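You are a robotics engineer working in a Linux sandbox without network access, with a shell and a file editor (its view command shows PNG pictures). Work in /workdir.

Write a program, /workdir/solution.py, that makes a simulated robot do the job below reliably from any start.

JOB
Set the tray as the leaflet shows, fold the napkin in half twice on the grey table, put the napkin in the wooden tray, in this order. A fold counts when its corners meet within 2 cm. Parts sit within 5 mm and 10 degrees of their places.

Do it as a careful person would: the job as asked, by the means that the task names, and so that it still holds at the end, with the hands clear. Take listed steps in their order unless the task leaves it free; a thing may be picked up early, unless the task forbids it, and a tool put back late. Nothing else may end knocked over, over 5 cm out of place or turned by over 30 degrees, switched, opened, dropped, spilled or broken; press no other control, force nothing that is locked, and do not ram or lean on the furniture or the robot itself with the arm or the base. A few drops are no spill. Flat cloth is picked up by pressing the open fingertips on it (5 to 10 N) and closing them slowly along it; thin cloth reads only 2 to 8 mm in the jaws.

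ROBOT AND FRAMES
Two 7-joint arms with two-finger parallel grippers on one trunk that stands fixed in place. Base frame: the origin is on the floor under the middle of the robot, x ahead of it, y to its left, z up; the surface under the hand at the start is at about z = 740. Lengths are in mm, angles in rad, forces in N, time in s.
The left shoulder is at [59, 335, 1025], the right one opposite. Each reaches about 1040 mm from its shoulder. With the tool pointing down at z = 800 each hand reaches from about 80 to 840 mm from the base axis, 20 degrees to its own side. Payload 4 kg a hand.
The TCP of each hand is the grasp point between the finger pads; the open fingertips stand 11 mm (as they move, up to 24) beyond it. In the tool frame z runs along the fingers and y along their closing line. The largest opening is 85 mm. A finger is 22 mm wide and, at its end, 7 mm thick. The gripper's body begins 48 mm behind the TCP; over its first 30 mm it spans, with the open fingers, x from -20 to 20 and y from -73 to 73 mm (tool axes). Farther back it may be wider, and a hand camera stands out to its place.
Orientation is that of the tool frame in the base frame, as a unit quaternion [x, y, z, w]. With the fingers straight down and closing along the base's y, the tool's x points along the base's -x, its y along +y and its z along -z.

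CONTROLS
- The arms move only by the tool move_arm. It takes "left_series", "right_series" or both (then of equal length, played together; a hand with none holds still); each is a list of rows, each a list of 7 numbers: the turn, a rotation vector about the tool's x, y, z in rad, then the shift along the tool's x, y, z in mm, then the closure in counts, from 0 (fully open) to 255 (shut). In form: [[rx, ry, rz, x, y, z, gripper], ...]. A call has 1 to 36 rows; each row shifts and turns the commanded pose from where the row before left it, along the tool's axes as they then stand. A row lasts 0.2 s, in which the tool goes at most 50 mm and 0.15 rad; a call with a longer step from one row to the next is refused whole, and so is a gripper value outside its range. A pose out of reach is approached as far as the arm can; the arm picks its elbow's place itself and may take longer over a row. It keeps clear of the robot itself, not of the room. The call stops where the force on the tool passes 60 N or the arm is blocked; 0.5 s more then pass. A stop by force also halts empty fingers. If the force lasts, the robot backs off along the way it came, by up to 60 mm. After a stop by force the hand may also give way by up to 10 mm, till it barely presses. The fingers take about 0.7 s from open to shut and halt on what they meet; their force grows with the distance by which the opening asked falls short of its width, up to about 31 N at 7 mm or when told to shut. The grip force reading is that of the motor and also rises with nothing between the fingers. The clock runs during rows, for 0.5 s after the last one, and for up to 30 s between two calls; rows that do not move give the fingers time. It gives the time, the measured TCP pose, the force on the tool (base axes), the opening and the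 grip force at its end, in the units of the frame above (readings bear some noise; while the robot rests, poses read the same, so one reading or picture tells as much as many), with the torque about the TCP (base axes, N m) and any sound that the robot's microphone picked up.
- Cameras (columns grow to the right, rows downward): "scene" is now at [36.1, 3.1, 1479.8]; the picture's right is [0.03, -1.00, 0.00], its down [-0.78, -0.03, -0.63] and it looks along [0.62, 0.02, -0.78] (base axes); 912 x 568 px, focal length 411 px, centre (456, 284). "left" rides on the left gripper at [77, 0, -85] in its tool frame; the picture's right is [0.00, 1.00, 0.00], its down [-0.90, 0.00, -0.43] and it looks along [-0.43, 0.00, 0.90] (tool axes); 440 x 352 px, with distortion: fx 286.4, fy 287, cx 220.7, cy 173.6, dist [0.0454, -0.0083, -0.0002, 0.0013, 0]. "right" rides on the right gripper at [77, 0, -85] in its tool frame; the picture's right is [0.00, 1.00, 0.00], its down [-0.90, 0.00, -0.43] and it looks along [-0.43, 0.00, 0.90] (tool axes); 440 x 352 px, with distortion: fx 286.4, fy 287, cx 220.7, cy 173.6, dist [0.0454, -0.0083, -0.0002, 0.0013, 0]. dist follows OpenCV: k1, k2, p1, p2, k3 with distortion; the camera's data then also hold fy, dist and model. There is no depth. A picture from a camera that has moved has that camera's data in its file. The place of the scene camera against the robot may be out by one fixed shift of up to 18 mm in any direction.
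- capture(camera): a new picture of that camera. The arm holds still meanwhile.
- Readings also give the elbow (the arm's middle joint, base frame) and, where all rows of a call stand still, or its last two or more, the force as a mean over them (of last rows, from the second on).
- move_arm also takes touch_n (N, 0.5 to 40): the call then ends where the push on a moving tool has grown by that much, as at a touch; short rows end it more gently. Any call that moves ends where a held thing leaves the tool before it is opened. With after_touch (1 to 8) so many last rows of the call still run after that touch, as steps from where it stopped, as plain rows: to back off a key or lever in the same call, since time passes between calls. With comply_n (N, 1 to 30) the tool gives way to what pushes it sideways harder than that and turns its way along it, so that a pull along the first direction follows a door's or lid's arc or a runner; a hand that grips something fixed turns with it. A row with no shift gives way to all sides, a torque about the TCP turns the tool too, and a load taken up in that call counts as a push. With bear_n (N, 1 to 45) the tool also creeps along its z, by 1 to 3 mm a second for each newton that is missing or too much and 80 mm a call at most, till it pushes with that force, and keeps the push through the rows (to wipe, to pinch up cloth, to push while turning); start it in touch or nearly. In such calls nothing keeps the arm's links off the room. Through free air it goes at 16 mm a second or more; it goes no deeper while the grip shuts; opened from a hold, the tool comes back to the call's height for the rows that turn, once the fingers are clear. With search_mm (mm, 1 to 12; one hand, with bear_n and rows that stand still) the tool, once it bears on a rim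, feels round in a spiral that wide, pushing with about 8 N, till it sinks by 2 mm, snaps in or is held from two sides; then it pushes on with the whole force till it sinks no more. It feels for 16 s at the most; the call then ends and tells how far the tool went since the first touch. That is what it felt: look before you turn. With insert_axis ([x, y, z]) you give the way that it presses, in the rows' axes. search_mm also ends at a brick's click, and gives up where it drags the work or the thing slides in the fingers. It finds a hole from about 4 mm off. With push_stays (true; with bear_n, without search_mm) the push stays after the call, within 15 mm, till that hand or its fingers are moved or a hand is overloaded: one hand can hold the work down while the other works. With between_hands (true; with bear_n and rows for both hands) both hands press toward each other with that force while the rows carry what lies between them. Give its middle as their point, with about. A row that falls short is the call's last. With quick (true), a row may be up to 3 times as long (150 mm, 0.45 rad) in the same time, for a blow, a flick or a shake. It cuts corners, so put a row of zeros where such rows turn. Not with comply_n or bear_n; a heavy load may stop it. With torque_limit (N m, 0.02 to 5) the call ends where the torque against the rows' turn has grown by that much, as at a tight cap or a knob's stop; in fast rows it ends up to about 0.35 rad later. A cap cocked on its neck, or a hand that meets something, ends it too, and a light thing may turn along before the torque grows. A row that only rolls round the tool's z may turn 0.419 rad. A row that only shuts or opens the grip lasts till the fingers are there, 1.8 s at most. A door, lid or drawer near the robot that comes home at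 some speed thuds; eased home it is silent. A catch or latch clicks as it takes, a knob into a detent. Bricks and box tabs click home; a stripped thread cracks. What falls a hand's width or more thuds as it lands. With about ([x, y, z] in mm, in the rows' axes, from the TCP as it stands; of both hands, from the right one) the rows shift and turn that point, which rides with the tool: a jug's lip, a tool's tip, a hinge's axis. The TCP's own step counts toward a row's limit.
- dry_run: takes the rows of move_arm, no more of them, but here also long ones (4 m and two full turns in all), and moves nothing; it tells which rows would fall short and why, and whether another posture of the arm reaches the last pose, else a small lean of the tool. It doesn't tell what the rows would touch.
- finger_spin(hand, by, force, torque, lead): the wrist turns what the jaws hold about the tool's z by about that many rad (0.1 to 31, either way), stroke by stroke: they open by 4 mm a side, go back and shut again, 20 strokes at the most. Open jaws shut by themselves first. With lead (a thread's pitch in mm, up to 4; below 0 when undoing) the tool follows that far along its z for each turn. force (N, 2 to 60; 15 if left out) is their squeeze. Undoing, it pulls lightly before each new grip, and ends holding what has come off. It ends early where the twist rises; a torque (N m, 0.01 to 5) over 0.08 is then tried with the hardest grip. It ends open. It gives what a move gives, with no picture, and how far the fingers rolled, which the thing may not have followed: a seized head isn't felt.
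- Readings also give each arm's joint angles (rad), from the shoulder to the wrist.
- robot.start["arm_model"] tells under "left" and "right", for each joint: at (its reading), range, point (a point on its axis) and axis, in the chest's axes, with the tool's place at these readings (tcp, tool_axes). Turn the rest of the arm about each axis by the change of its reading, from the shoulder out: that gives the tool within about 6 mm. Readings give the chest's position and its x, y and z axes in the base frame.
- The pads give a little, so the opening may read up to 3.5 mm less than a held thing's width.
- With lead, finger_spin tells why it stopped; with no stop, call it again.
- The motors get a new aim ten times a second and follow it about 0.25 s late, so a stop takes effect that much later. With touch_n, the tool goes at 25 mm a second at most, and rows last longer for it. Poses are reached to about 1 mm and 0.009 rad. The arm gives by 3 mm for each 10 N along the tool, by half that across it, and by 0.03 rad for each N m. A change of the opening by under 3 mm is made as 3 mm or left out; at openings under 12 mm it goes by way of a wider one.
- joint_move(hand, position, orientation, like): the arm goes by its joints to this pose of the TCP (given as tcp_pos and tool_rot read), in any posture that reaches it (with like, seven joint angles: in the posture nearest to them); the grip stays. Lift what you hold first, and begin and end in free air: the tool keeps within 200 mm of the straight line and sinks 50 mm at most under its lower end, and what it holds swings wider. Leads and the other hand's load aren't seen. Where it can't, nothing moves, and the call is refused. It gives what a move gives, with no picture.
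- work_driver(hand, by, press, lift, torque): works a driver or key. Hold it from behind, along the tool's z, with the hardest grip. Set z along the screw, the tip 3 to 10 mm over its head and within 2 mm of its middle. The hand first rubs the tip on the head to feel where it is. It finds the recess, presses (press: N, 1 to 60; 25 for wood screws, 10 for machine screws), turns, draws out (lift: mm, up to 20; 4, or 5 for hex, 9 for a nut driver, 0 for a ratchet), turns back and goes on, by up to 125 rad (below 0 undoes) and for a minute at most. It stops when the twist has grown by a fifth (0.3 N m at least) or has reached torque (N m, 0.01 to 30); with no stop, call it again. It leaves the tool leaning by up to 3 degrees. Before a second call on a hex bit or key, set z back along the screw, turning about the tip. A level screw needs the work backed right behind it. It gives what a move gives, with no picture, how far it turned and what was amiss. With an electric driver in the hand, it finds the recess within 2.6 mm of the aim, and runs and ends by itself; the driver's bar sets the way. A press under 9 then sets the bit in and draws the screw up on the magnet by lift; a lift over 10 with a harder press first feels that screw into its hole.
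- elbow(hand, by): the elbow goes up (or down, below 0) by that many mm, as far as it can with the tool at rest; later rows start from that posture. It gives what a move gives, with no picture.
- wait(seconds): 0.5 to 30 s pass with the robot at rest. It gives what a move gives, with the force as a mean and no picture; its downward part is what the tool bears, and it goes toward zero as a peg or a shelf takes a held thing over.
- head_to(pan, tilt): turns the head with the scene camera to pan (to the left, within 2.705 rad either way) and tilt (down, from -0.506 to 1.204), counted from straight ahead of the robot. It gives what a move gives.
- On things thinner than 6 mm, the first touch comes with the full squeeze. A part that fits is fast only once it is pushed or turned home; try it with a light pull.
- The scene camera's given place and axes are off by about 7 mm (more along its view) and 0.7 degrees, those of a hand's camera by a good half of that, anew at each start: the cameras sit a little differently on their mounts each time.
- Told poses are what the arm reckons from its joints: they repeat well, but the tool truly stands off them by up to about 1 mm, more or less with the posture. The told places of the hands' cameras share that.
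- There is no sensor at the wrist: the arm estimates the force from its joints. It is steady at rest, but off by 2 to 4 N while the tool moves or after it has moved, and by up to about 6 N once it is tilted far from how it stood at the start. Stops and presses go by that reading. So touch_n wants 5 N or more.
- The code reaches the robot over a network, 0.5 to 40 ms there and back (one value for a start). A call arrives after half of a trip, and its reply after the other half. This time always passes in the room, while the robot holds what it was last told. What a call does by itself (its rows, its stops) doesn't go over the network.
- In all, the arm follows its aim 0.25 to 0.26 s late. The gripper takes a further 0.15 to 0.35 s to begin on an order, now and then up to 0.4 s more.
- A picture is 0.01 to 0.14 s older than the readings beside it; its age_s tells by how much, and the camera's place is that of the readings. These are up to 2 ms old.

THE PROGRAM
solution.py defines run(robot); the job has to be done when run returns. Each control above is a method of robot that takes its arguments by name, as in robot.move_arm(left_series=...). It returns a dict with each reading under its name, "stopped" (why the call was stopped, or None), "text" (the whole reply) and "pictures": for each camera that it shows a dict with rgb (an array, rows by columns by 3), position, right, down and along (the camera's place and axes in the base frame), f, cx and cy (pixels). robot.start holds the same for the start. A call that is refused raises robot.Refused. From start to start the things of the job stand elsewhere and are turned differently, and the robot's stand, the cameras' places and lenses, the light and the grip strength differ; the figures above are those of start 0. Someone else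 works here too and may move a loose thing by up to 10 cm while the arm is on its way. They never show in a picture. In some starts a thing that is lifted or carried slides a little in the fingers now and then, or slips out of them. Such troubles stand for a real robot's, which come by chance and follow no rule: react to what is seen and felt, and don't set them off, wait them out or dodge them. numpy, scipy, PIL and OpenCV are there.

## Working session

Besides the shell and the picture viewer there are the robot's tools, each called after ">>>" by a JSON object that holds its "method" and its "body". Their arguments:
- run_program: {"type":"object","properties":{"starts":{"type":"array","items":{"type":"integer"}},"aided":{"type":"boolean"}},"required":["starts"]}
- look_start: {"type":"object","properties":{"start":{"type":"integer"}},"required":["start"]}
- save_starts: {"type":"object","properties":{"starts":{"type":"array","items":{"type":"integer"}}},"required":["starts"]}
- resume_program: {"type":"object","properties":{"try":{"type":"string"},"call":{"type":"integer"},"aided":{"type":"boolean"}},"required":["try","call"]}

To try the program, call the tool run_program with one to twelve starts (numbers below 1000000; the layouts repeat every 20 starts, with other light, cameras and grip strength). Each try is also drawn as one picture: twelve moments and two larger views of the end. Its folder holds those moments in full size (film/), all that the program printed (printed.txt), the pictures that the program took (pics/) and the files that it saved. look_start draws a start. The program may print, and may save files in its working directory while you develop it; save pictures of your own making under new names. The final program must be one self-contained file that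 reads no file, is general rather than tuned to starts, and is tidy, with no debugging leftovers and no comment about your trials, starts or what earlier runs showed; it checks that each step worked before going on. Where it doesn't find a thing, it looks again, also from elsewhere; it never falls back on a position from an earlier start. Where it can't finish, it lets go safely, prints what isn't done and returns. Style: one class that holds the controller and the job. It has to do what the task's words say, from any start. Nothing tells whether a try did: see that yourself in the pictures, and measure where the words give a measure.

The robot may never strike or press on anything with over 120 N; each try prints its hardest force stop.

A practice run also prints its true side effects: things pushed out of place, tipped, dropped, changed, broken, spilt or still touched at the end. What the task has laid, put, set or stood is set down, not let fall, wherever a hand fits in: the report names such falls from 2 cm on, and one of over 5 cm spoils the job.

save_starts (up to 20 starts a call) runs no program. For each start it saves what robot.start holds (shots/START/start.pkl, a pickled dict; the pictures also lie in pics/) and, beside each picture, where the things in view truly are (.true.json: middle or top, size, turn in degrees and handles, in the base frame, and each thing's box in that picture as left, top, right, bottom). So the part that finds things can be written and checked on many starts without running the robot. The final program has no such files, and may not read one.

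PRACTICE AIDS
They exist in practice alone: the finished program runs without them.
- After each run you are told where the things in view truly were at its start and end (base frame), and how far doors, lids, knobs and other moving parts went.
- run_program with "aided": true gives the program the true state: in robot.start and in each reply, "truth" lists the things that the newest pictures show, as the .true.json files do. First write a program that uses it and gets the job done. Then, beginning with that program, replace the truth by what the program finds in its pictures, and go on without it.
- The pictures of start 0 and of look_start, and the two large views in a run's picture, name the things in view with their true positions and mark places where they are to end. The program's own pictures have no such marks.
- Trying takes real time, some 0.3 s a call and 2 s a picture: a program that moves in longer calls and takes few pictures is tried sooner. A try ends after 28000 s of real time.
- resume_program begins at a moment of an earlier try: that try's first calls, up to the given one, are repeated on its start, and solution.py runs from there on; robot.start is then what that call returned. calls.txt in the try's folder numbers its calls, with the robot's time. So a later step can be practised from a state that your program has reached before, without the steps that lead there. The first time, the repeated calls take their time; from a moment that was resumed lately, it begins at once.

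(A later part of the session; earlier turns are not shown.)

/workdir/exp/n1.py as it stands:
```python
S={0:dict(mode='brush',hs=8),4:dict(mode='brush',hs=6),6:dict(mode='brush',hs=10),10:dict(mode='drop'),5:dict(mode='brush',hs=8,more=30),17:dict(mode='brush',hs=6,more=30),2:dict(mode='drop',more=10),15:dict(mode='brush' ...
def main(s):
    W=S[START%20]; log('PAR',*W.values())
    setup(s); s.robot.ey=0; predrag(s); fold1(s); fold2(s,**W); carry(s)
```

View /workdir/view/a.png

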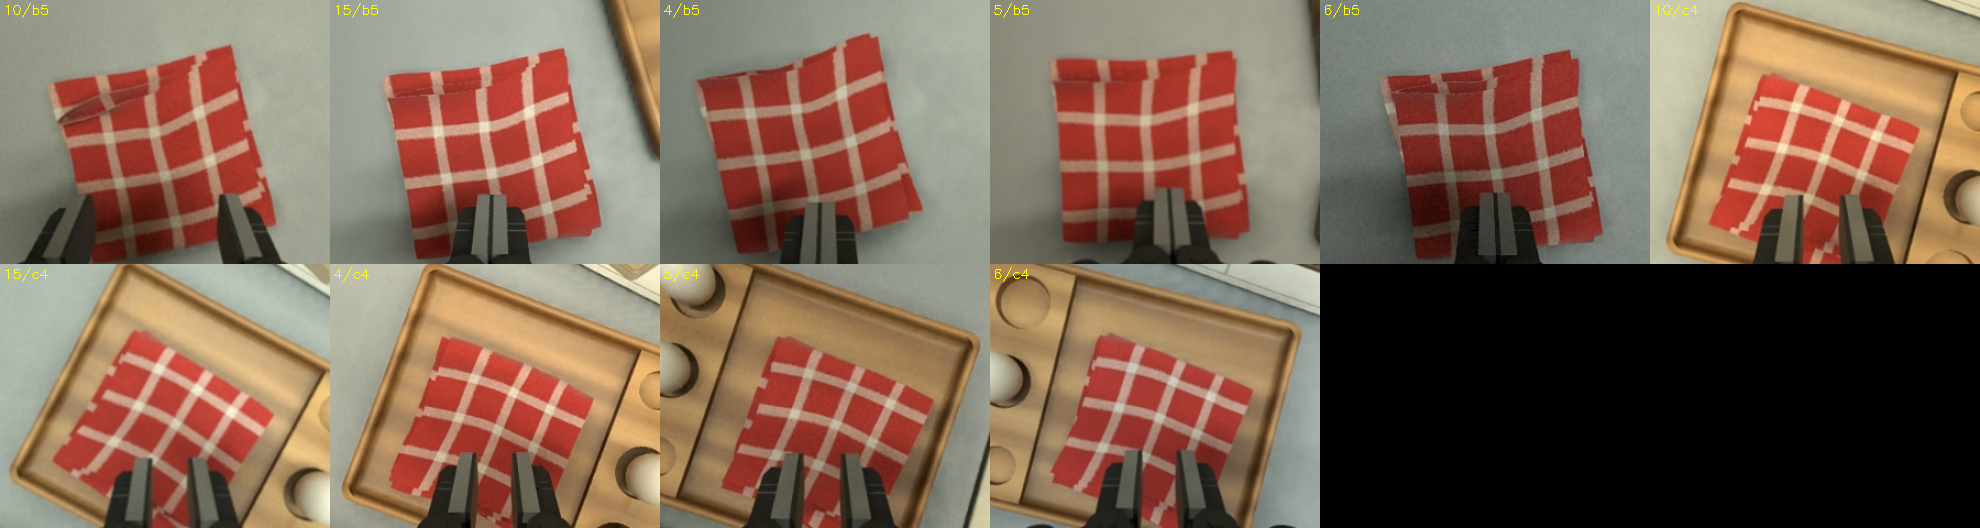

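```bash
cd /workdir; ls; wc -l src/* exp/nb.py exp/n1.py; cat src/a_head.py src/b_motion.py
```

```text
__pycache__
exp
pics
runs
shots
solution.py
src
start0
tools
view
   158 src/a_head.py
   109 src/b_motion.py
   158 src/c_vision.py
   376 src/d_tray.py
    82 src/dev.py
   811 src/final.txt
    10 src/z_tail.py
   135 exp/nb.py
     4 exp/n1.py
  1843 total
"""Set the breakfast tray, fold the napkin in half twice and lay it in the tray.

Lengths are in mm, angles in rad, forces in N; places are in the robot's base frame.
"""
from types import SimpleNamespace as Record

import cv2
import numpy as np
from scipy.ndimage import map_coordinates
from scipy.optimize import least_squares
from scipy.spatial.transform import Rotation

X, Y, Z = np.eye(3)
TABLE = 740.0

# The robot.
HANDS = ("left", "right")
SHOULDER = {"left": np.array([59, 335, 1025.0]), "right": np.array([59, -335, 1025.0])}
UPPER_ARM, FOREARM, HAND = 420.8, 314.3, 309.0
NEAREST, FARTHEST = 265.0, 712.0  # usable distances from shoulder to wrist
CAMERA_AT, CAMERA_AXIS = np.array([77, 0, -85.0]), np.array([-0.43, 0, 0.903])
OPEN = 85.0


def unit(v):
    return np.asarray(v, float) / np.linalg.norm(v)


def flat(v):
    return np.array([v[0], v[1], 0.0])


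def left_of(v):
    return np.array([-v[1], v[0], 0.0])


def heading(v):
    return np.arctan2(v[1], v[0])


def toward(angle):
    return np.array([np.cos(angle), np.sin(angle), 0.0])


def wrap(angle):
    return (angle + np.pi) % (2 * np.pi) - np.pi


def apart(a, b):
    """Level distance between points."""
    return np.linalg.norm(np.asarray(a)[..., :2] - np.asarray(b)[..., :2], axis=-1)


def grid(*axes):
    return np.stack(np.meshgrid(*axes, indexing="ij"), -1).reshape(-1, len(axes)).astype(float)


def tool(yaw, lean=0.0, side=0.0):
    """Tool axes: fingers down, camera toward yaw, leaning away from the camera and sideways."""
    c, s = np.cos(yaw), np.sin(yaw)
    return np.array([[c, s, 0], [s, -c, 0], [0, 0, -1]]) @ Rotation.from_rotvec([side, lean, 0]).as_matrix()


def tool_angles(axes):
    """Yaw, lean and side of these tool axes."""
    up = axes.T @ -Z
    axis = np.cross(up, Z)
    tilt = axis * np.arctan2(np.linalg.norm(axis), up[2]) / max(np.linalg.norm(axis), 1e-9)
    upright = axes @ Rotation.from_rotvec(-tilt).as_matrix()
    return np.array([heading(upright[:, 0]), tilt[1], tilt[0]])


def tilted(axes, lean):
    """The axes with the wrist leant along a level vector, by its length."""
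    return Rotation.from_rotvec(np.cross(Z, flat(lean))).as_matrix() @ axes


def fingertip(opening):
    """How far the fingertips stand beyond the TCP."""
    return np.sqrt(56.8 ** 2 - (37 - (OPEN - opening) / 2) ** 2) - 32


def ring(x, y, rx, ry, height, count=20):
    """Points of an ellipse, each as x, y, height and the angle of its outward normal."""
    a = np.arange(count) * 2 * np.pi / count
    normal = np.arctan2(rx * np.sin(a), ry * np.cos(a))
    return np.c_[x + rx * np.cos(a), y + ry * np.sin(a), np.full(count, height), normal]


def circles(*sizes):
    return np.vstack([np.zeros((0, 4))] + [ring(0, 0, r, r, height) for r, height in sizes])


def box(x, y, length, width, height, step=7, corner=3):
    """Points of a rectangle without its rounded corners, in the form that ring gives."""
    def spread(size):
        return np.linspace(corner - size / 2, size / 2 - corner, max(2, round(size / step)))
    points = []
    for s in (-1, 1):
        points += [(x + t, y + s * width / 2, height, s * np.pi / 2) for t in spread(length)]
        points += [(x + s * length / 2, y + t, height, (1 - s) * np.pi / 2) for t in spread(width)]
    return np.array(points)


# The tray, in its own frame: x toward the insert, y toward the row of pots.
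POT_PLACES = {"mustard pot": (150, 78.5), "pepper pot": (100, 78.5), "salt pot": (50, 78.5)}
CUP_PLACES = ((62, 2.3), (62, -71.8))
SPOON_PLACES = ((118, -32.8), (158, -32.8))
COMPARTMENT = (-80, 0)
TRAY_FLOOR, RECESS_FLOOR, INSERT_TOP, TRAY_RIM = 8.0, 12.0, 16.0, 22.0
LID_SEAT, EGG_SEAT, HOLDER_SEAT = 27.0, 16.0, 4.0  # heights above the foot of what bears them
RECESSES = np.vstack([ring(*at, 18, 18, INSERT_TOP, 24) for at in POT_PLACES.values()]
                     + [ring(*at, 24.5, 24.5, INSERT_TOP, 24) for at in CUP_PLACES]
                     + [box(*at, 27, 114, INSERT_TOP, corner=9) for at in SPOON_PLACES])

# How things look: rims are edges, body is the profile (radius, height) of a round thing, and
# the spots have the hue. Discs (x, radius) up to height stand for a thing as an obstacle.
# It is gripped offset along its x, where it is width wide, with the fingertips at tips.
SHAPES = {
    "cup": Record(rims=circles((20.4, 35.5), (11, 15)), body=[(23, 35.5), (21, 0)], hue="blue",
                  spots=circles((18, 36)), discs=[(0, 24)], height=36, width=48, tips=20),
    "mustard": Record(rims=circles((17.4, 33.5), (14.1, 33.5)), body=[(17.4, 33.5), (15, 0)], hue="red",
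                      spots=circles((12, 34)), discs=[(0, 17.5)], height=34, width=35, tips=17),
    "lid": Record(rims=np.vstack([ring(0, 0, 17.3, 17.3, 8, 32), ring(0, 0, 7, 7, 21, 8)]), hue="red",
                  spots=circles((12, 10)), discs=[(0, 17.5)], height=28, width=14, tips=13),
    "spoon": Record(rims=np.vstack([ring(37, 0, 15.5, 11, 6), box(-20.5, 0, 64, 12, 14)]), hue="yellow",
                    spots=box(-20.5, 0, 54, 4, 16), discs=[(-45, 8), (-30, 8), (-15, 8), (3, 8), (37, 14)],
                    height=16, width=12, tips=5, offset=-8),
    "egg": Record(rims=circles(), hue="grey", spots=circles((12, 40)),
                  body=[(7, 54.5), (12.5, 50), (17, 44), (20, 36), (21.5, 26), (20.3, 17), (17, 10), (12, 4)],
                  discs=[(0, 21.5)], height=56, width=43, tips=19.5),
    "shaker": Record(rims=circles((11.1, 56)), body=[(11.1, 56), (15.5, 50), (15.7, 44), (14.5, 0)],
                     hue="grey", spots=circles((7, 57)), discs=[(0, 15)], height=57, width=30, tips=28),
    "holder": Record(rims=box(0, 0, 132, 60, 18, corner=10), hue="grey", spots=box(0, 0, 120, 50, 18, 30),
                     discs=[(x, 33) for x in (-42, -14, 14, 42)], height=18),
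    "tray": Record(rims=np.vstack([RECESSES[::3], box(0, 0, 380, 230, TRAY_RIM - 3, 20, 20)]), hue="wood",
                   spots=box(0, 0, 320, 170, INSERT_TOP, 60, 20), height=TRAY_RIM,
                   discs=[]),
}
PART_COUNTS = {"cup": 2, "mustard": 1, "lid": 1, "spoon": 2, "egg": 2, "shaker": 2}
GOOD_MATCH = {"cup": 0.3, "mustard": 0.4, "lid": 0.42, "spoon": 0.4, "egg": 0.35, "shaker": 0.3}


class BreakfastJob:
    """The controller and the job. A step that cannot be finished raises RuntimeError."""

    def __init__(self, robot):
        self.robot = robot
        self.now = robot.start
        self.asked = dict.fromkeys(HANDS, OPEN)  # the opening last asked of each gripper
        self.mount = {camera: np.zeros(6) for camera in HANDS + ("scene",)}  # camera corrections
        self.grey = {}  # the table's colour in each camera
        self.front = None  # x of the table's front edge
        self.tray = None
        self.holder = None
        self.parts = []
        self.held = None

    # ------------------------------------------------------------------ motion

    def pose(self, hand):
        return (np.array(self.now[hand + "_tcp_pos"], float),
                Rotation.from_quat(self.now[hand + "_tool_rot"]).as_matrix())

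    def opening(self, hand):
        return self.now[hand + "_gripper_width"]

    def waypoints(self, hand, way):
        """States (position, tool angles, opening) from the present one along the way.

        A waypoint is (position, axes, opening, least number of rows); what is None or left
        out stays. The yaw keeps within half a turn of the arm's direction, as the wrist does.
        """
        last = [*self.pose(hand), self.asked[hand]]
        states = []
        for point in [()] + list(way):
            for i, value in enumerate(point[:3]):
                if value is not None:
                    last[i] = value
            angles, arm = tool_angles(last[1]), heading(last[0] - SHOULDER[hand])
            angles[0] = arm + wrap(angles[0] - arm)
            states.append(np.r_[last[0], angles, last[2]])
        return states

    def move(self, ways, step=25.0, turn=0.12, **options):
        """Moves each hand along its way, in step with the other. Tells why it stopped, if so."""
        states = {hand: self.waypoints(hand, way) for hand, way in ways.items()}
        rows = {hand: [] for hand in ways}
        for i, points in enumerate(zip(*ways.values())):
            changes = np.array([path[i + 1] - path[i] for path in states.values()])
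            count = int(np.ceil(max(np.linalg.norm(changes[:, :3], axis=1).max() / step,
                                    np.linalg.norm(changes[:, 3:6], axis=1).max() / turn,
                                    *[point[3] if len(point) > 3 else 1 for point in points])))
            for hand, path in states.items():
                between = np.linspace(path[i], path[i + 1], count + 1)
                for a, b in zip(between, between[1:]):
                    axes = tool(*a[3:6])
                    spin = Rotation.from_matrix(axes.T @ tool(*b[3:6])).as_rotvec()
                    closure = np.clip(3 * (OPEN - b[6]), 0, 255)
                    rows[hand].append(np.r_[spin, axes.T @ (b[:3] - a[:3]), closure].tolist())
        for hand, path in states.items():
            self.asked[hand] = path[-1][6]
        for i in range(0, len(next(iter(rows.values()))), 36):
            series = {hand + "_series": its[i:i + 36] for hand, its in rows.items()}
            self.now = self.robot.move_arm(**series, **options)
            if self.now["stopped"]:
                return self.now["stopped"]
        return None

    def go(self, hand, *way, **options):
        return self.move({hand: way}, **options)

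    def grip(self, hand, opening):
        self.go(hand, (None, None, opening))

    @staticmethod
    def stretch(hand, position, axes):
        return np.linalg.norm(position - HAND * axes[:, 2] - SHOULDER[hand])

    @staticmethod
    def posture(hand, position, axes):
        """Joint angles near this pose with the elbow straight above the arm's line."""
        wrist = position - HAND * axes[:, 2] - SHOULDER[hand]
        span = np.clip(np.linalg.norm(wrist), NEAREST - 20, UPPER_ARM + FOREARM - 2)
        arm, mirror = heading(wrist), 1 if hand == "right" else -1
        lift = (np.arctan2(np.hypot(*wrist[:2]), wrist[2])
                - np.arccos((UPPER_ARM ** 2 + span ** 2 - FOREARM ** 2) / (2 * UPPER_ARM * span)))
        bend = np.arccos((span ** 2 - UPPER_ARM ** 2 - FOREARM ** 2) / (2 * UPPER_ARM * FOREARM))
        rest = Rotation.from_euler("ZY", [arm, lift + bend]).inv() * Rotation.from_matrix(axes)
        twist, pitch, roll = rest.as_euler("ZYZ")
        if abs(twist) > 2.2:
            twist, pitch, roll = wrap(twist + np.pi), -pitch, roll + np.pi
        return np.array([mirror * arm, lift, 0, bend, -mirror * twist, pitch, mirror * wrap(np.pi - roll)])

    def travel(self, hand, position, axes):
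        """Takes an empty hand to a pose through the free air above everything on the table."""
        safe = TABLE + 155
        here = self.pose(hand)[0]
        if here[2] < safe - 5:
            self.go(hand, (flat(here) + safe * Z,), step=35)
        above = flat(position) + max(position[2], safe) * Z
        try:
            self.now = self.robot.joint_move(hand=hand, position=above.tolist(),
                                             orientation=Rotation.from_matrix(axes).as_quat().tolist(),
                                             like=self.posture(hand, above, axes).tolist())
            stopped = self.now["stopped"]
        except self.robot.Refused:
            stopped = self.go(hand, (above, axes), step=40)
        if not stopped and position[2] < safe:
            stopped = self.go(hand, (position, axes), step=35)
        if stopped:
            raise RuntimeError(f"the {hand} arm was stopped on its way: {stopped}")

    def park(self, hand):
        """Stretches the arm out high at its own side, clear of the other and of the head's view."""
        self.travel(hand, np.array([740, SHOULDER[hand][1], 1140]), tool(0, 0.95))

    def viewpoint(self, hand, target, distance, yaw=0.0, lean=0.3):
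        """A pose in reach with the camera aimed at the target; yaw counts from the arm's direction."""
        outward = unit(flat(target - SHOULDER[hand]))
        for extra in sorted(np.arange(-0.8, 0.9, 0.04), key=abs):
            axes = tilted(tool(heading(outward) + yaw, lean), -extra * outward)
            position = target - axes @ (CAMERA_AXIS * distance + CAMERA_AT)
            if NEAREST + 35 < self.stretch(hand, position, axes) < FARTHEST - 10:
                break
        return position, axes
```

```bash
cd /workdir; cat exp/nb.py exp/n1.py; cat src/dev.py; cat tools/mk2.sh tools/mk3.sh tools/rn.sh tools/tl.sh
```

```text
SIDE=303.0
def aim(s,hand,point,axes,opening=0.0,sway=None):
    sway=unit(flat(SHOULDER[hand]-point) if sway is None else flat(sway))
    for extra in sorted(np.arange(-1.2,1.2,0.02),key=abs):
        R=tilted(axes,extra*sway); p=point-fingertip(opening)*R[:,2]
        if NEAREST<s.stretch(hand,p,R)<FARTHEST: return p,R
    log('  no reach',hand,point.round()); return point-fingertip(opening)*axes[:,2],axes
def follow(s,ways,**kw):
    for pts in zip(*ways.values()):
        for _ in range(4):
            st=s.move({h:[p] for h,p in zip(ways,pts)},**kw)
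            if not st or 'left the tool' not in st: break
        if st or 'out of reach' in s.now['text']: raise RuntimeError(str(st)[:60])
def gather(s,hands,w,f):
    s.move({h:[(None,None,None,5)] for h in hands},bear_n=f)
    steps=[(None,None,x) for x in np.linspace(w,13,int((w-13)//4)+1)[1:]]+[(None,None,0),(None,None,None,2)]
    s.move({h:steps for h in hands},bear_n=f)
def snap(s,cam,tag):
    pic=s.picture(cam); cv2.imwrite(tag+'.png',pic.rgb[:,:,::-1]); return pic
def nap(s):
    for i in range(2):
        n=[t for t in s.robot.truth if t['name']=='napkin']
        if n: return np.array(n[0]['own_corners'],float)[[1,2,3,0]][getattr(s,'order',[0,1,2,3])]
        s.picture('scene')
def rel(C): return ' '.join('%d,%d'%tuple(x[:2]) for x in (C-C[0])[1:])+' M%d'%max(np.linalg.norm(a-c) for a in C for c in C)
def setup(s,clear=True):
    s.robot.quiet=1
    T=lambda n:[t for t in s.robot.start['truth'] if t['name']==n]
    s.front=T('grey table')[0]['top'][0]-345; t=T('breakfast tray')[0]; h=T('pulp holder')[0]
    s.tray=Record(at=np.r_[t['centre'][:2],TABLE],yaw=np.radians(t['yaw'])); s.holder=Record(kind='holder',at=np.r_[h['centre'][:2],TABLE],yaw=np.radians(h['yaw']))
    s.lane=max(h['centre'][1]+70,s.on_tray(np.array([-190,-190,190,190]),np.array([-115,115,-115,115]))[:,1].max()-10)+30
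    if not clear: return
    s.park('left'); jobs=[(np.array(T('mustard lid')[0]['centre']),752,s.on_tray(135,0,33),12)]
    jobs+=[(np.array(e['centre']),e['centre'][2]-10,s.on_tray(62,2-74*i,29),43) for i,e in enumerate(T('boiled egg')) if e['centre'][1]>s.lane-90]
    for c,z,q,w in jobs:
        if c[1]<s.lane-90: continue
        R=tool(heading(c-SHOULDER['right']),0.3); p=np.r_[c[:2],z]-fingertip(w)*R[:,2]
        s.travel('right',p+Z*150,R); s.go('right',(p+Z*60,R,w+25),(p,),(None,None,w-8,4),(p+Z*100,),step=35)
        R=tool(0,0.3); p=q-fingertip(w)*R[:,2]; s.go('right',(p+Z*80,R),(p,),(None,None,w+25,4),(p+Z*100,),step=35)
    s.travel('right',np.array([450,-250,950.]),tool(0,0.2)); s.picture('scene')
def slide(s,P,d,w=50,spin=0.0,yaw=0.0):
    """hands press at P[h] and move by d"""
    R0={h:tool(yaw) for h in P}; G={h:aim(s,h,P[h]+Z*9,R0[h],w,toward(yaw)) for h in P}; E={h:aim(s,h,P[h]+d+Z*9,tool(yaw+spin),w,toward(yaw+spin)) for h in P}
    for h in P: s.travel(h,G[h][0]+Z*150,G[h][1])
    s.move({h:[(G[h][0]+Z*40,None,w),(G[h][0],),(None,None,None,1)] for h in P},step=35); s.move({h:[(None,None,None,5)] for h in P},bear_n=8)
    s.move({h:[(s.pose(h)[0]+E[h][0]-G[h][0],E[h][1])] for h in P},step=9,turn=0.03,bear_n=8); s.move({h:[(s.pose(h)[0]+Z*100,)] for h in P})
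def predrag(s):
    K=nap(s); near=flat(K[0]+K[3])/2; yaw=0.1; y=min(near[1],s.lane+140); x=max(s.front+20,min(near[0],44+np.sqrt(695**2-(y+335)**2))); goal=np.array([x,y,0])+toward(yaw)*152
    c=flat(K.mean(0)); a0=heading(K[1]+K[2]-K[0]-K[3]); best=None
    for r in [(-125,y) for y in range(-110,70,10)]+[(x,-125) for x in range(-110,30,10)]:
        at=lambda c,a:c+r[0]*toward(a)+r[1]*left_of(toward(a)); d=at(goal,yaw)-at(c,a0); a=a0
        for i in range(10): a+=np.cross(at(0,a),d/10)[2]/(116**2+r[0]**2+r[1]**2)
        cost=abs(a-yaw)-0.1*unit(at(0,a0))@unit(d)
        if best is None or cost<best[0]: best=cost,at(c,a0),d,a
    _,m,d,a=best; slide(s,{'left':m+TABLE*Z},d,spin=a-a0,yaw=a0)
def overhang(c,front):
    x=front-c[0]; z=max(TABLE+1-c[2],0); return x if x<0 else np.hypot(x,z)*(1+0.08*min(z/30,1))
def edge_pose(E,R,w):
    y=R[:,1]*np.sign(-R[2,1]); return E-fingertip(w)*R[:,2]-y*w/2,R
def clamp(s,y,tag,th=0.9,yaw=0.2,w=64,depth=28,out=16):
    h='right'; d=toward(np.pi/2-yaw); R=tilted(tool(heading(left_of(d))),-d*th)
    E=np.array([s.front-out,y+depth,TABLE]); at=lambda x,z,w1=w:edge_pose(E+d*x+Z*z,R,w1)
    s.travel(h,at(-40,140)[0],R); s.go(h,(*at(-42,-5),w),at(-42,-38),step=25); s.go(h,at(-6,-38),at(0,-2),step=12)
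    s.go(h,*[x for w1 in (48,32,16) for x in (at(0,-2,w1),(None,None,w1))],(None,None,0)); snap(s,h,tag); s.picture('scene')
    p,R=s.pose(h); return p+fingertip(0)*R[:,2],R

def errs(K): return 'A%d,%d B%d,%d'%(*(K[1]-K[0])[:2].round(),*(K[2]-K[3])[:2].round())
def fold1(s,w=45,f=8,ins=15,drag=15,lean=0.0,mode=0):
    K=nap(s); r=flat(K[0]+K[3])/2+TABLE*Z; l=flat(K[1]+K[2])/2+TABLE*Z; u=unit(l-r); a0=heading(u)
    P={'right':r+u*ins,'left':l-u*ins}; span=apart(*P.values())+4
    G={h:aim(s,h,P[h]+Z*10,tool(a0),w,u) for h in HANDS}
    s.travel('left',G['left'][0]+Z*150,G['left'][1]); s.travel('right',G['right'][0]+Z*140-Y*110,G['right'][1])
    s.move({h:[(G[h][0]+Z*40,None,w),(G[h][0],),(None,None,None,1)] for h in HANDS},step=35); gather(s,HANDS,w,f)
    ws='w%.0f/%.0f'%(s.opening('left'),s.opening('right')); H=152-w/2
    def way(m,ang,z,l=0):
        u=toward(ang); return {h:aim(s,h,m+u*span/2*(1 if h=='left' else -1)+Z*z,tilted(tool(ang),left_of(u)*l),0,X) for h in HANDS}
    def path(W,**kw): follow(s,{h:[x[h] for x in W] for h in HANDS},**kw)
    m=(P['left']+P['right'])/2; n=np.array([max(s.front+5,290)+152,max(s.lane-20,100),TABLE]); path([way(m,a0,30),way(m,a0,H+30)],step=15)
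    end=H+10+drag; path([way(n+Y*y,0,z,l) for y,z,l in ((-5,H+25,0),(10,H,0),(60,H-35,0),(end-drag-8,30,lean),(end-10,12,lean),(end,8,lean))],step=13)
    s.order=[3,0,1,2]; snap(s,'scene','a0'); 
    if mode: s.move({h:[(s.pose(h)[0]+Y*8+Z*2,None,16)] for h in HANDS})
    else: s.move({h:[(None,None,30)] for h in HANDS})
    path([way(n+Y*y,0,z,l) for y,z,l in ((end+20,50,lean),(end+20,90,0))],step=20); s.travel('right',np.array([400,-100,950.]),tool(0.5))
    snap(s,'scene','a1'); K=nap(s); log('RES f1',ws,'->',errs(K),'at',(K[0,:2]-[s.front,s.lane]).round())
def fold2(s,w=44,yaw=0.2,roll=2.7,more=20,mode='drop',depth=28,back=22,tilt=0.2,hs=8):
    K=nap(s); A=flat(K[0]+K[1])/2; B=flat(K[2]+K[3])/2; u=unit(B-A); v=left_of(u); h='left'
    Pl=A+u*(w/2-2)+v*(152-17)+TABLE*Z; Rl=tool(heading(v)); p,R=aim(s,h,Pl+Z*9,Rl,w,v); s.travel(h,p+Z*150,R)
    s.go(h,(p+Z*30,None,w),(p,),(None,None,None,1),step=30); gather(s,[h],w,8); R=s.pose(h)[1]
    K=nap(s); dx=s.front-26-(K[0,0]+K[1,0])/2; Pl=Pl+X*dx-Y*dx*0.4; s.go(h,(s.pose(h)[0]+Z*8,)); s.go(h,aim(s,h,Pl+Z*8,R,0,X),step=9)
    snap(s,'scene','b0'); K=nap(s)
    Pr,Rr=clamp(s,(K[0,1]+K[1,1])/2,'b1',depth=depth); K=nap(s); inh=((K[:2]-Pr)@Rr); ws='in %s'%inh[:,[0,2]].round().astype(int).ravel()+' w%.0f/%.0f'%(s.opening('left'),s.opening('right'))
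    lam=-inh[:,2].mean(); offx=inh[:,0].mean(); off=toward(np.pi/2-0.2)*lam+X*offx; span=(Pl-Pr)[1]+3
    def way(pts,o,**kw):
        def axes(k): d=toward(np.pi/2-0.2-(yaw-0.2)*k/np.pi); return tilted(tool(heading(left_of(d))),-d*0.9)@Rotation.from_rotvec([0,0,k*roll/np.pi]).as_matrix()
        follow(s,{'right':[aim(s,'right',o+Y*off[1]+X*x+Z*z,axes(k)) for x,z,k in pts],
                  'left':[aim(s,'left',o+Y*(off[1]+span)+X*(x+more*np.cos(k))+Z*(z-(more+0)*np.sin(k)-5*(k>3)),tilted(tool(np.pi/2),X*tilt*k/np.pi),0,X) for x,z,k in pts]},**kw)
    o=flat(Pr)-Y*off[1]+TABLE*Z; t=flat(K[2]+K[3])/2+TABLE*Z; L=(t-o)[0]; pull=np.clip(s.front-320,0,85); o=o-X*pull; t=t-X*pull
    if pull: way([(pull,25,0.1),(0,25,0.1)],o,step=12)
    way([(10,40,0.3),(L*0.2,100,0.9),(L*0.4,125,1.5),(L*0.6,115,2.1)],o,step=15); way([(-75,75,2.6)],t,step=15)
    snap(s,'right','b4'); s.picture('scene'); K=nap(s); t=flat(K[2]+K[3])/2+TABLE*Z-Y*8
    way([(-back-15,35,2.9),(-back,15,3.14)],t,step=12); s.picture('scene'); d=toward(np.pi/2-yaw); ws+=' '+errs(K).split()[1]+' q%s'%np.round(s.now['right_joint angles'][4:],1)
    def right():
        p,R=s.pose('right'); E=p+fingertip(0)*R[:,2]
        s.go('right',edge_pose(E,R,14),(None,None,14)); s.go('right',edge_pose(E-d*(lam+10)+Z*4,R,14),edge_pose(E-d*55+Z*70,R,14),step=9)
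    def left():
        p,R=s.pose('left')
        if mode=='drop': s.go('left',(p+Z*6,),(None,None,50))
        if 'high' in mode: s.go('left',(p+Z*25-X*5,),(None,None,60),(None,None,None,3))
        if 'brush' in mode:
            s.go('left',(p+Z*6,),(None,None,40),(p+Z*45,)); e=flat(p+fingertip(0)*R[:,2])+(TABLE+hs)*Z; at=lambda x,z:aim(s,'left',e+X*x+Z*z,tool(np.pi/2),0,X)
            s.go('left',(*at(-25,40),0),(None,None,None,2)); s.go('left',at(-25,0),(None,None,None,2),at(65,0),step=8)
        s.go('left',(s.pose('left')[0]+Z*70,))
    if mode[-1]=='1': left(); right()
    else: right(); left()
    s.travel('right',np.array([450,-200,950.]),tool(0,0.2))
    s.look('left',t+[-70,80,0],260,lean=0.44); snap(s,'left','b5'); K=nap(s); log('RES f2',ws,'ey%d'%s.robot.ey,'->',rel(K),'A-B',((K[0]+K[1]-K[2]-K[3])[:2]/2).round())
def spin(s,w=80,want=26):
    K=nap(s); P=flat(K.mean(0)); c=P+[-76,76,TABLE]; g=np.array([s.front-want+76,max(s.lane+100,220),TABLE]); h='left'
    W=[aim(s,h,c+(g-c)*t+toward(0.8-np.pi/2*t+np.pi/2)*12+Z*9,tool(0.8-np.pi/2*t),w) for t in np.linspace(0,1,6)]
    s.travel(h,W[0][0]+Z*150,W[0][1]); s.go(h,(W[0][0]+Z*40,None,w),(W[0][0],),(None,None,None,1),step=35); s.go(h,(None,None,None,5),bear_n=8)
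    dz=Z*(s.pose(h)[0]-W[0][0])[2]; s.go(h,*[(p+dz,R) for p,R in W[1:]],step=9,turn=0.06,bear_n=8); s.go(h,(s.pose(h)[0]+Z*100,)); s.park(h); snap(s,'scene','b6')
def carry(s,lean=0.5,want=26,extra=12):
    spin(s); K=nap(s); P=flat(K.mean(0)); ws='ov %s'%[round(overhang(k,s.front)) for k in K]+rel(K).split()[-1]
    Pr,Rr=clamp(s,P[1],'c0'); K=nap(s); ws+=' in '+rel((K-Pr)@Rr[:,[0,2,1]])+' w%.0f'%s.opening('right'); Pr=flat(Pr)+TABLE*Z
    def pose(P,ang,lean):
        d=toward(ang); return aim(s,'right',P,tilted(tool(heading(left_of(d))),-d*lean))
    a=np.pi/2-0.2; D=unit(X+Y); H=185
    follow(s,{'right':[pose(Pr+D*15+Z*35,a,0.9),pose(Pr+D*60+Z*130,a,0.9),pose(Pr+D*70+Z*(H+110),a,0.9)]},step=18); snap(s,'scene','c1')
    c=s.on_tray(-80,0,TRAY_FLOOR); a1=wrap(2*(s.tray.yaw+np.pi/2))/2; u=toward(a1); v=-left_of(u); D=unit(u+v); end=c-u*(76-28)-v*(76-10); a1-=0.2
    s.travel('right',*pose(np.array([s.front+100,s.lane,TABLE+H+110]),a1,0.3)); follow(s,{'right':[pose(end+D*(H+extra)+Z*(H+100),a1,0.3),pose(end+D*(H+extra)+Z*(H+10),a1,0.3)]},step=22); snap(s,'scene','c2')
    follow(s,{'right':[pose(end+D*x+Z*z,a1,l) for x,z,l in ((H,H,0.3),(H-45,H-35,0.3),(20,32,lean),(0,12,lean))]},step=13); snap(s,'scene','c3')
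    p,R=s.pose('right'); E=p+fingertip(0)*R[:,2]; d=toward(a1)
    s.go('right',edge_pose(E,R,14),(None,None,14)); s.go('right',edge_pose(E-d*25+Z*6,R,14),edge_pose(E-d*50+Z*35,R,14),edge_pose(E-d*50+Z*90,R,14),step=9)
    s.look('right',c,300,lean=0.44); snap(s,'right','c4'); K=nap(s); log('RES c',ws,'->',rel(K),'at',((K.mean(0)-c)@np.c_[u,v]).astype(int))
S=[0,1,3,4,7,8,11,12,13,14,17,19]
S={0:dict(mode='brush',hs=8),4:dict(mode='brush',hs=6),6:dict(mode='brush',hs=10),10:dict(mode='drop'),5:dict(mode='brush',hs=8,more=30),17:dict(mode='brush',hs=6,more=30),2:dict(mode='drop',more=10),15:dict(mode='brush',hs=8,w=48,more=25)}
def main(s):
    W=S[START%20]; log('PAR',*W.values())
    setup(s); s.robot.ey=0; predrag(s); fold1(s); fold2(s,**W); carry(s)


# ======== dev harness ========
import os, time, pickle, traceback
START=int(os.getcwd().split('start')[-1].split('_')[0]) if 'start' in os.getcwd() else 0
def log(*a):
    with open('log.txt','a') as f: print(*a,file=f)
KN={'egg cup':'cup','boiled egg':'egg','egg spoon':'spoon','salt pot':'shaker','pepper pot':'shaker','mustard pot':'mustard','mustard lid':'lid','breakfast tray':'tray','pulp holder':'holder'}
class Spy:
    def __init__(s,r): s.r=r; s.start=r.start; s.Refused=r.Refused; s.n=0; s.k=0; s.truth=r.start.get('truth') or []; s.job=None; s.inhand=None; s.known={}; s.ey=0; s.ns=0; s.quiet=0
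    def things(s,kind): return [t for t in s.truth if KN.get(t['name'])==kind]
    def near(s,kind,at):
        T=s.things(kind); return min(T,key=lambda t:apart(t['centre'],at)) if T else None
    def __getattr__(s,name):
        def f(**kw):
            try: r=getattr(s.r,name)(**kw)
            except s.r.Refused as e: log('  refused',name,str(e)[:100]); raise
            s.n+=1; s.truth=r.get('truth') or s.truth
            if 'left_elbow' in r: s.ey=max(s.ey,r['left_elbow'][1])
            if name=='capture':
                c=kw['camera']; tag='p%03d'%s.k; s.k+=1; pic=r['pictures'][c]
                pickle.dump(dict(pic=pic,camera=c,truth=r.get('truth'),mount=s.job.mount[c].copy(),grey=s.job.grey.get(c),gap=s.job.asked.get(c),call=s.n),open(tag+'.pkl','wb')); cv2.imwrite(tag+'.png',pic['rgb'][:,:,::-1])
            if r.get('stopped') and not (s.quiet and 'left the tool' in r['stopped']): log('  [%d] stopped:'%s.n,r['stopped'][11:70],np.round(r['right_tcp_pos']),'w',r['right_gripper_width'],'F',r['right_force'])
            if name=='move_arm' and 'out of reach' in r['text']: s.short(r)
            if 'right_tcp_pos' in r and s.truth: s.watch(r)
            return r
        return f
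    def short(s,r):
        s.ns+=1
        if s.ns<4: log('  [%d] SHORT'%s.n,[l[:5]+l[l.rfind('(row'):][:75] for l in r['text'].split('\n') if 'reach' in l])
    def watch(s,r):
        h=s.job.held; p=np.array(r['right_tcp_pos']); R=Rotation.from_quat(r['right_tool_rot']).as_matrix()
        if h is None: s.inhand=None
        else:
            t=s.near(h.kind,p)
            if t:
                v=np.r_[(np.array(t['centre'])-p)@R,t['tilt']]
                if s.inhand is not None and abs(v-s.inhand).max()>2.5: log('  [%d] SLIDE'%s.n,h.kind,s.inhand.round(),'->',v.round(),'at',t['centre'],'w',r['right_gripper_width'])
                s.inhand=v
        for name in KN:
            T=[np.array(t['centre']) for t in s.truth if t['name']==name]; old=s.known.get(name,[])
            if len(T)<len(old): continue
            for c in T:
                if len(T)==len(old) and min(np.linalg.norm(c-o) for o in old)>2.5 and not (h is not None and KN[name]==h.kind): log('  [%d] MOVED'%s.n,name,[o.tolist() for o in old],'->',c,'tcp',p.round())
            s.known[name]=T
class Dev(BreakfastJob):
    def err(s,f):
        if not hasattr(f,'at'): return 'none'
        t=s.robot.near(f.kind,f.at)
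        if t is None: return '%s s%.2f'%(f.kind,f.score)
        e=f.at[:2]-t['centre'][:2]; o='%s s%.2f e(%.1f,%.1f)'%(t['name'].replace('egg ','').replace(' pot',''),f.score,*e)
        if f.kind in('spoon','tray'): o+=' %.1fd'%np.degrees(wrap(f.yaw-np.radians(t['yaw']+90*(f.kind=='spoon'))))
        return o
    def spot_tray(s): super().spot_tray(); log('spot',s.err(s.tray),'front',s.front)
    def close_in_on_tray(s,*a): super().close_in_on_tray(*a); log('close',s.err(s.tray))
    def fit_tray(s,*a,**k):
        n=super().fit_tray(*a,**k); log('  fit n',n,s.err(s.tray),*([s.mount['right'][:3].round(1),np.degrees(s.mount['right'][3:]).round(2)] if k else [])); return n
    def body_light(s,v,p):
        x=super().body_light(v,p); log('light',s.err(p),round(x,2)); return x
    def find_parts(s):
        try: super().find_parts()
        finally: log('parts',*[s.err(p)+';' for p in s.parts+[s.holder] if p],'front',s.front)
    def sight(s,*a):
        f=super().sight(*a); log('  sight p%d'%(s.robot.k-1),s.err(f)); return f
    def seek(s,p): log('  SEEK',p.kind); super().seek(p); log('  found',s.err(p))
    def plan_grasp(s,*a):
        r=super().plan_grasp(*a); log('  plan',*([tool_angles(r[0])[:2].round(2),tool_angles(r[1])[0].round(2)] if r else ['NONE'])); return r
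    def release(s):
        t=s.robot.near(s.held.kind,s.pose('right')[0]); log('  release',t and (t['foot_top_z'],t['tilt']),'w',s.opening('right'),'Fz',s.now['right_force'][2]); super().release()
    def set_part(s,part,name,place):
        log('[%d]'%s.robot.n,name); super().set_part(part,name,place); t=s.robot.near(part.kind,part.at); T=s.robot.things('tray')
        if t: log('SET',name,'off',(np.array(t['centre'][:2])-place()[0][:2]).round(1),'z',t['foot_top_z'],'tilt',t['tilt'])
def run(robot):
    t=time.time(); spy=Spy(robot); job=spy.job=Dev(spy)
    try: (globals().get('main') or Dev.run)(job)
    except Exception: log('CRASH',traceback.format_exc())
    spy.watch=lambda r:0; log('real',round(time.time()-t),'clock',job.now['clock'],'calls',spy.n)
    if globals().get('AWAY',True):
        try:
            robot.head_to(pan=-2.5,tilt=-0.3)
            for h in HANDS: job.park(h); job.go(h,(np.array([640,SHOULDER[h][1],1400]),tool(0,2.5)),step=45,turn=0.14)
        except Exception: pass
#!/bin/bash
cd /workdir; cat src/[a-z]_*.py > src/final.txt; cat src/final.txt src/dev.py $1 > solution.py; python3 -m py_compile solution.py
#!/bin/bash
cd /workdir; tools/mk2.sh "exp/nb.py $1"
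#!/bin/bash
for d in /workdir/runs/$1_*; do echo "s${d##*start} $(grep -hE "${2:-PAR|RES|stopped|Error|SHORT|no reach}" $d/log.txt | sed 's/RES/|/;s/PAR//' | cut -c1-${3:-220} | tr -s ' ' | tr "\n" " ")" | cut -c1-620; done
#!/bin/bash
for d in /workdir/runs/$1_*; do echo "== ${d##*start} $(grep -c ^SET $d/log.txt) set; $(grep ^real $d/log.txt) $(cat $d/printed.txt | head -3)"; grep -E "${2:-SLIDE|MOVED|SEEK|found|CRASH|Error|SHORT|refused|left the}" $d/log.txt | cut -c1-170; done
```

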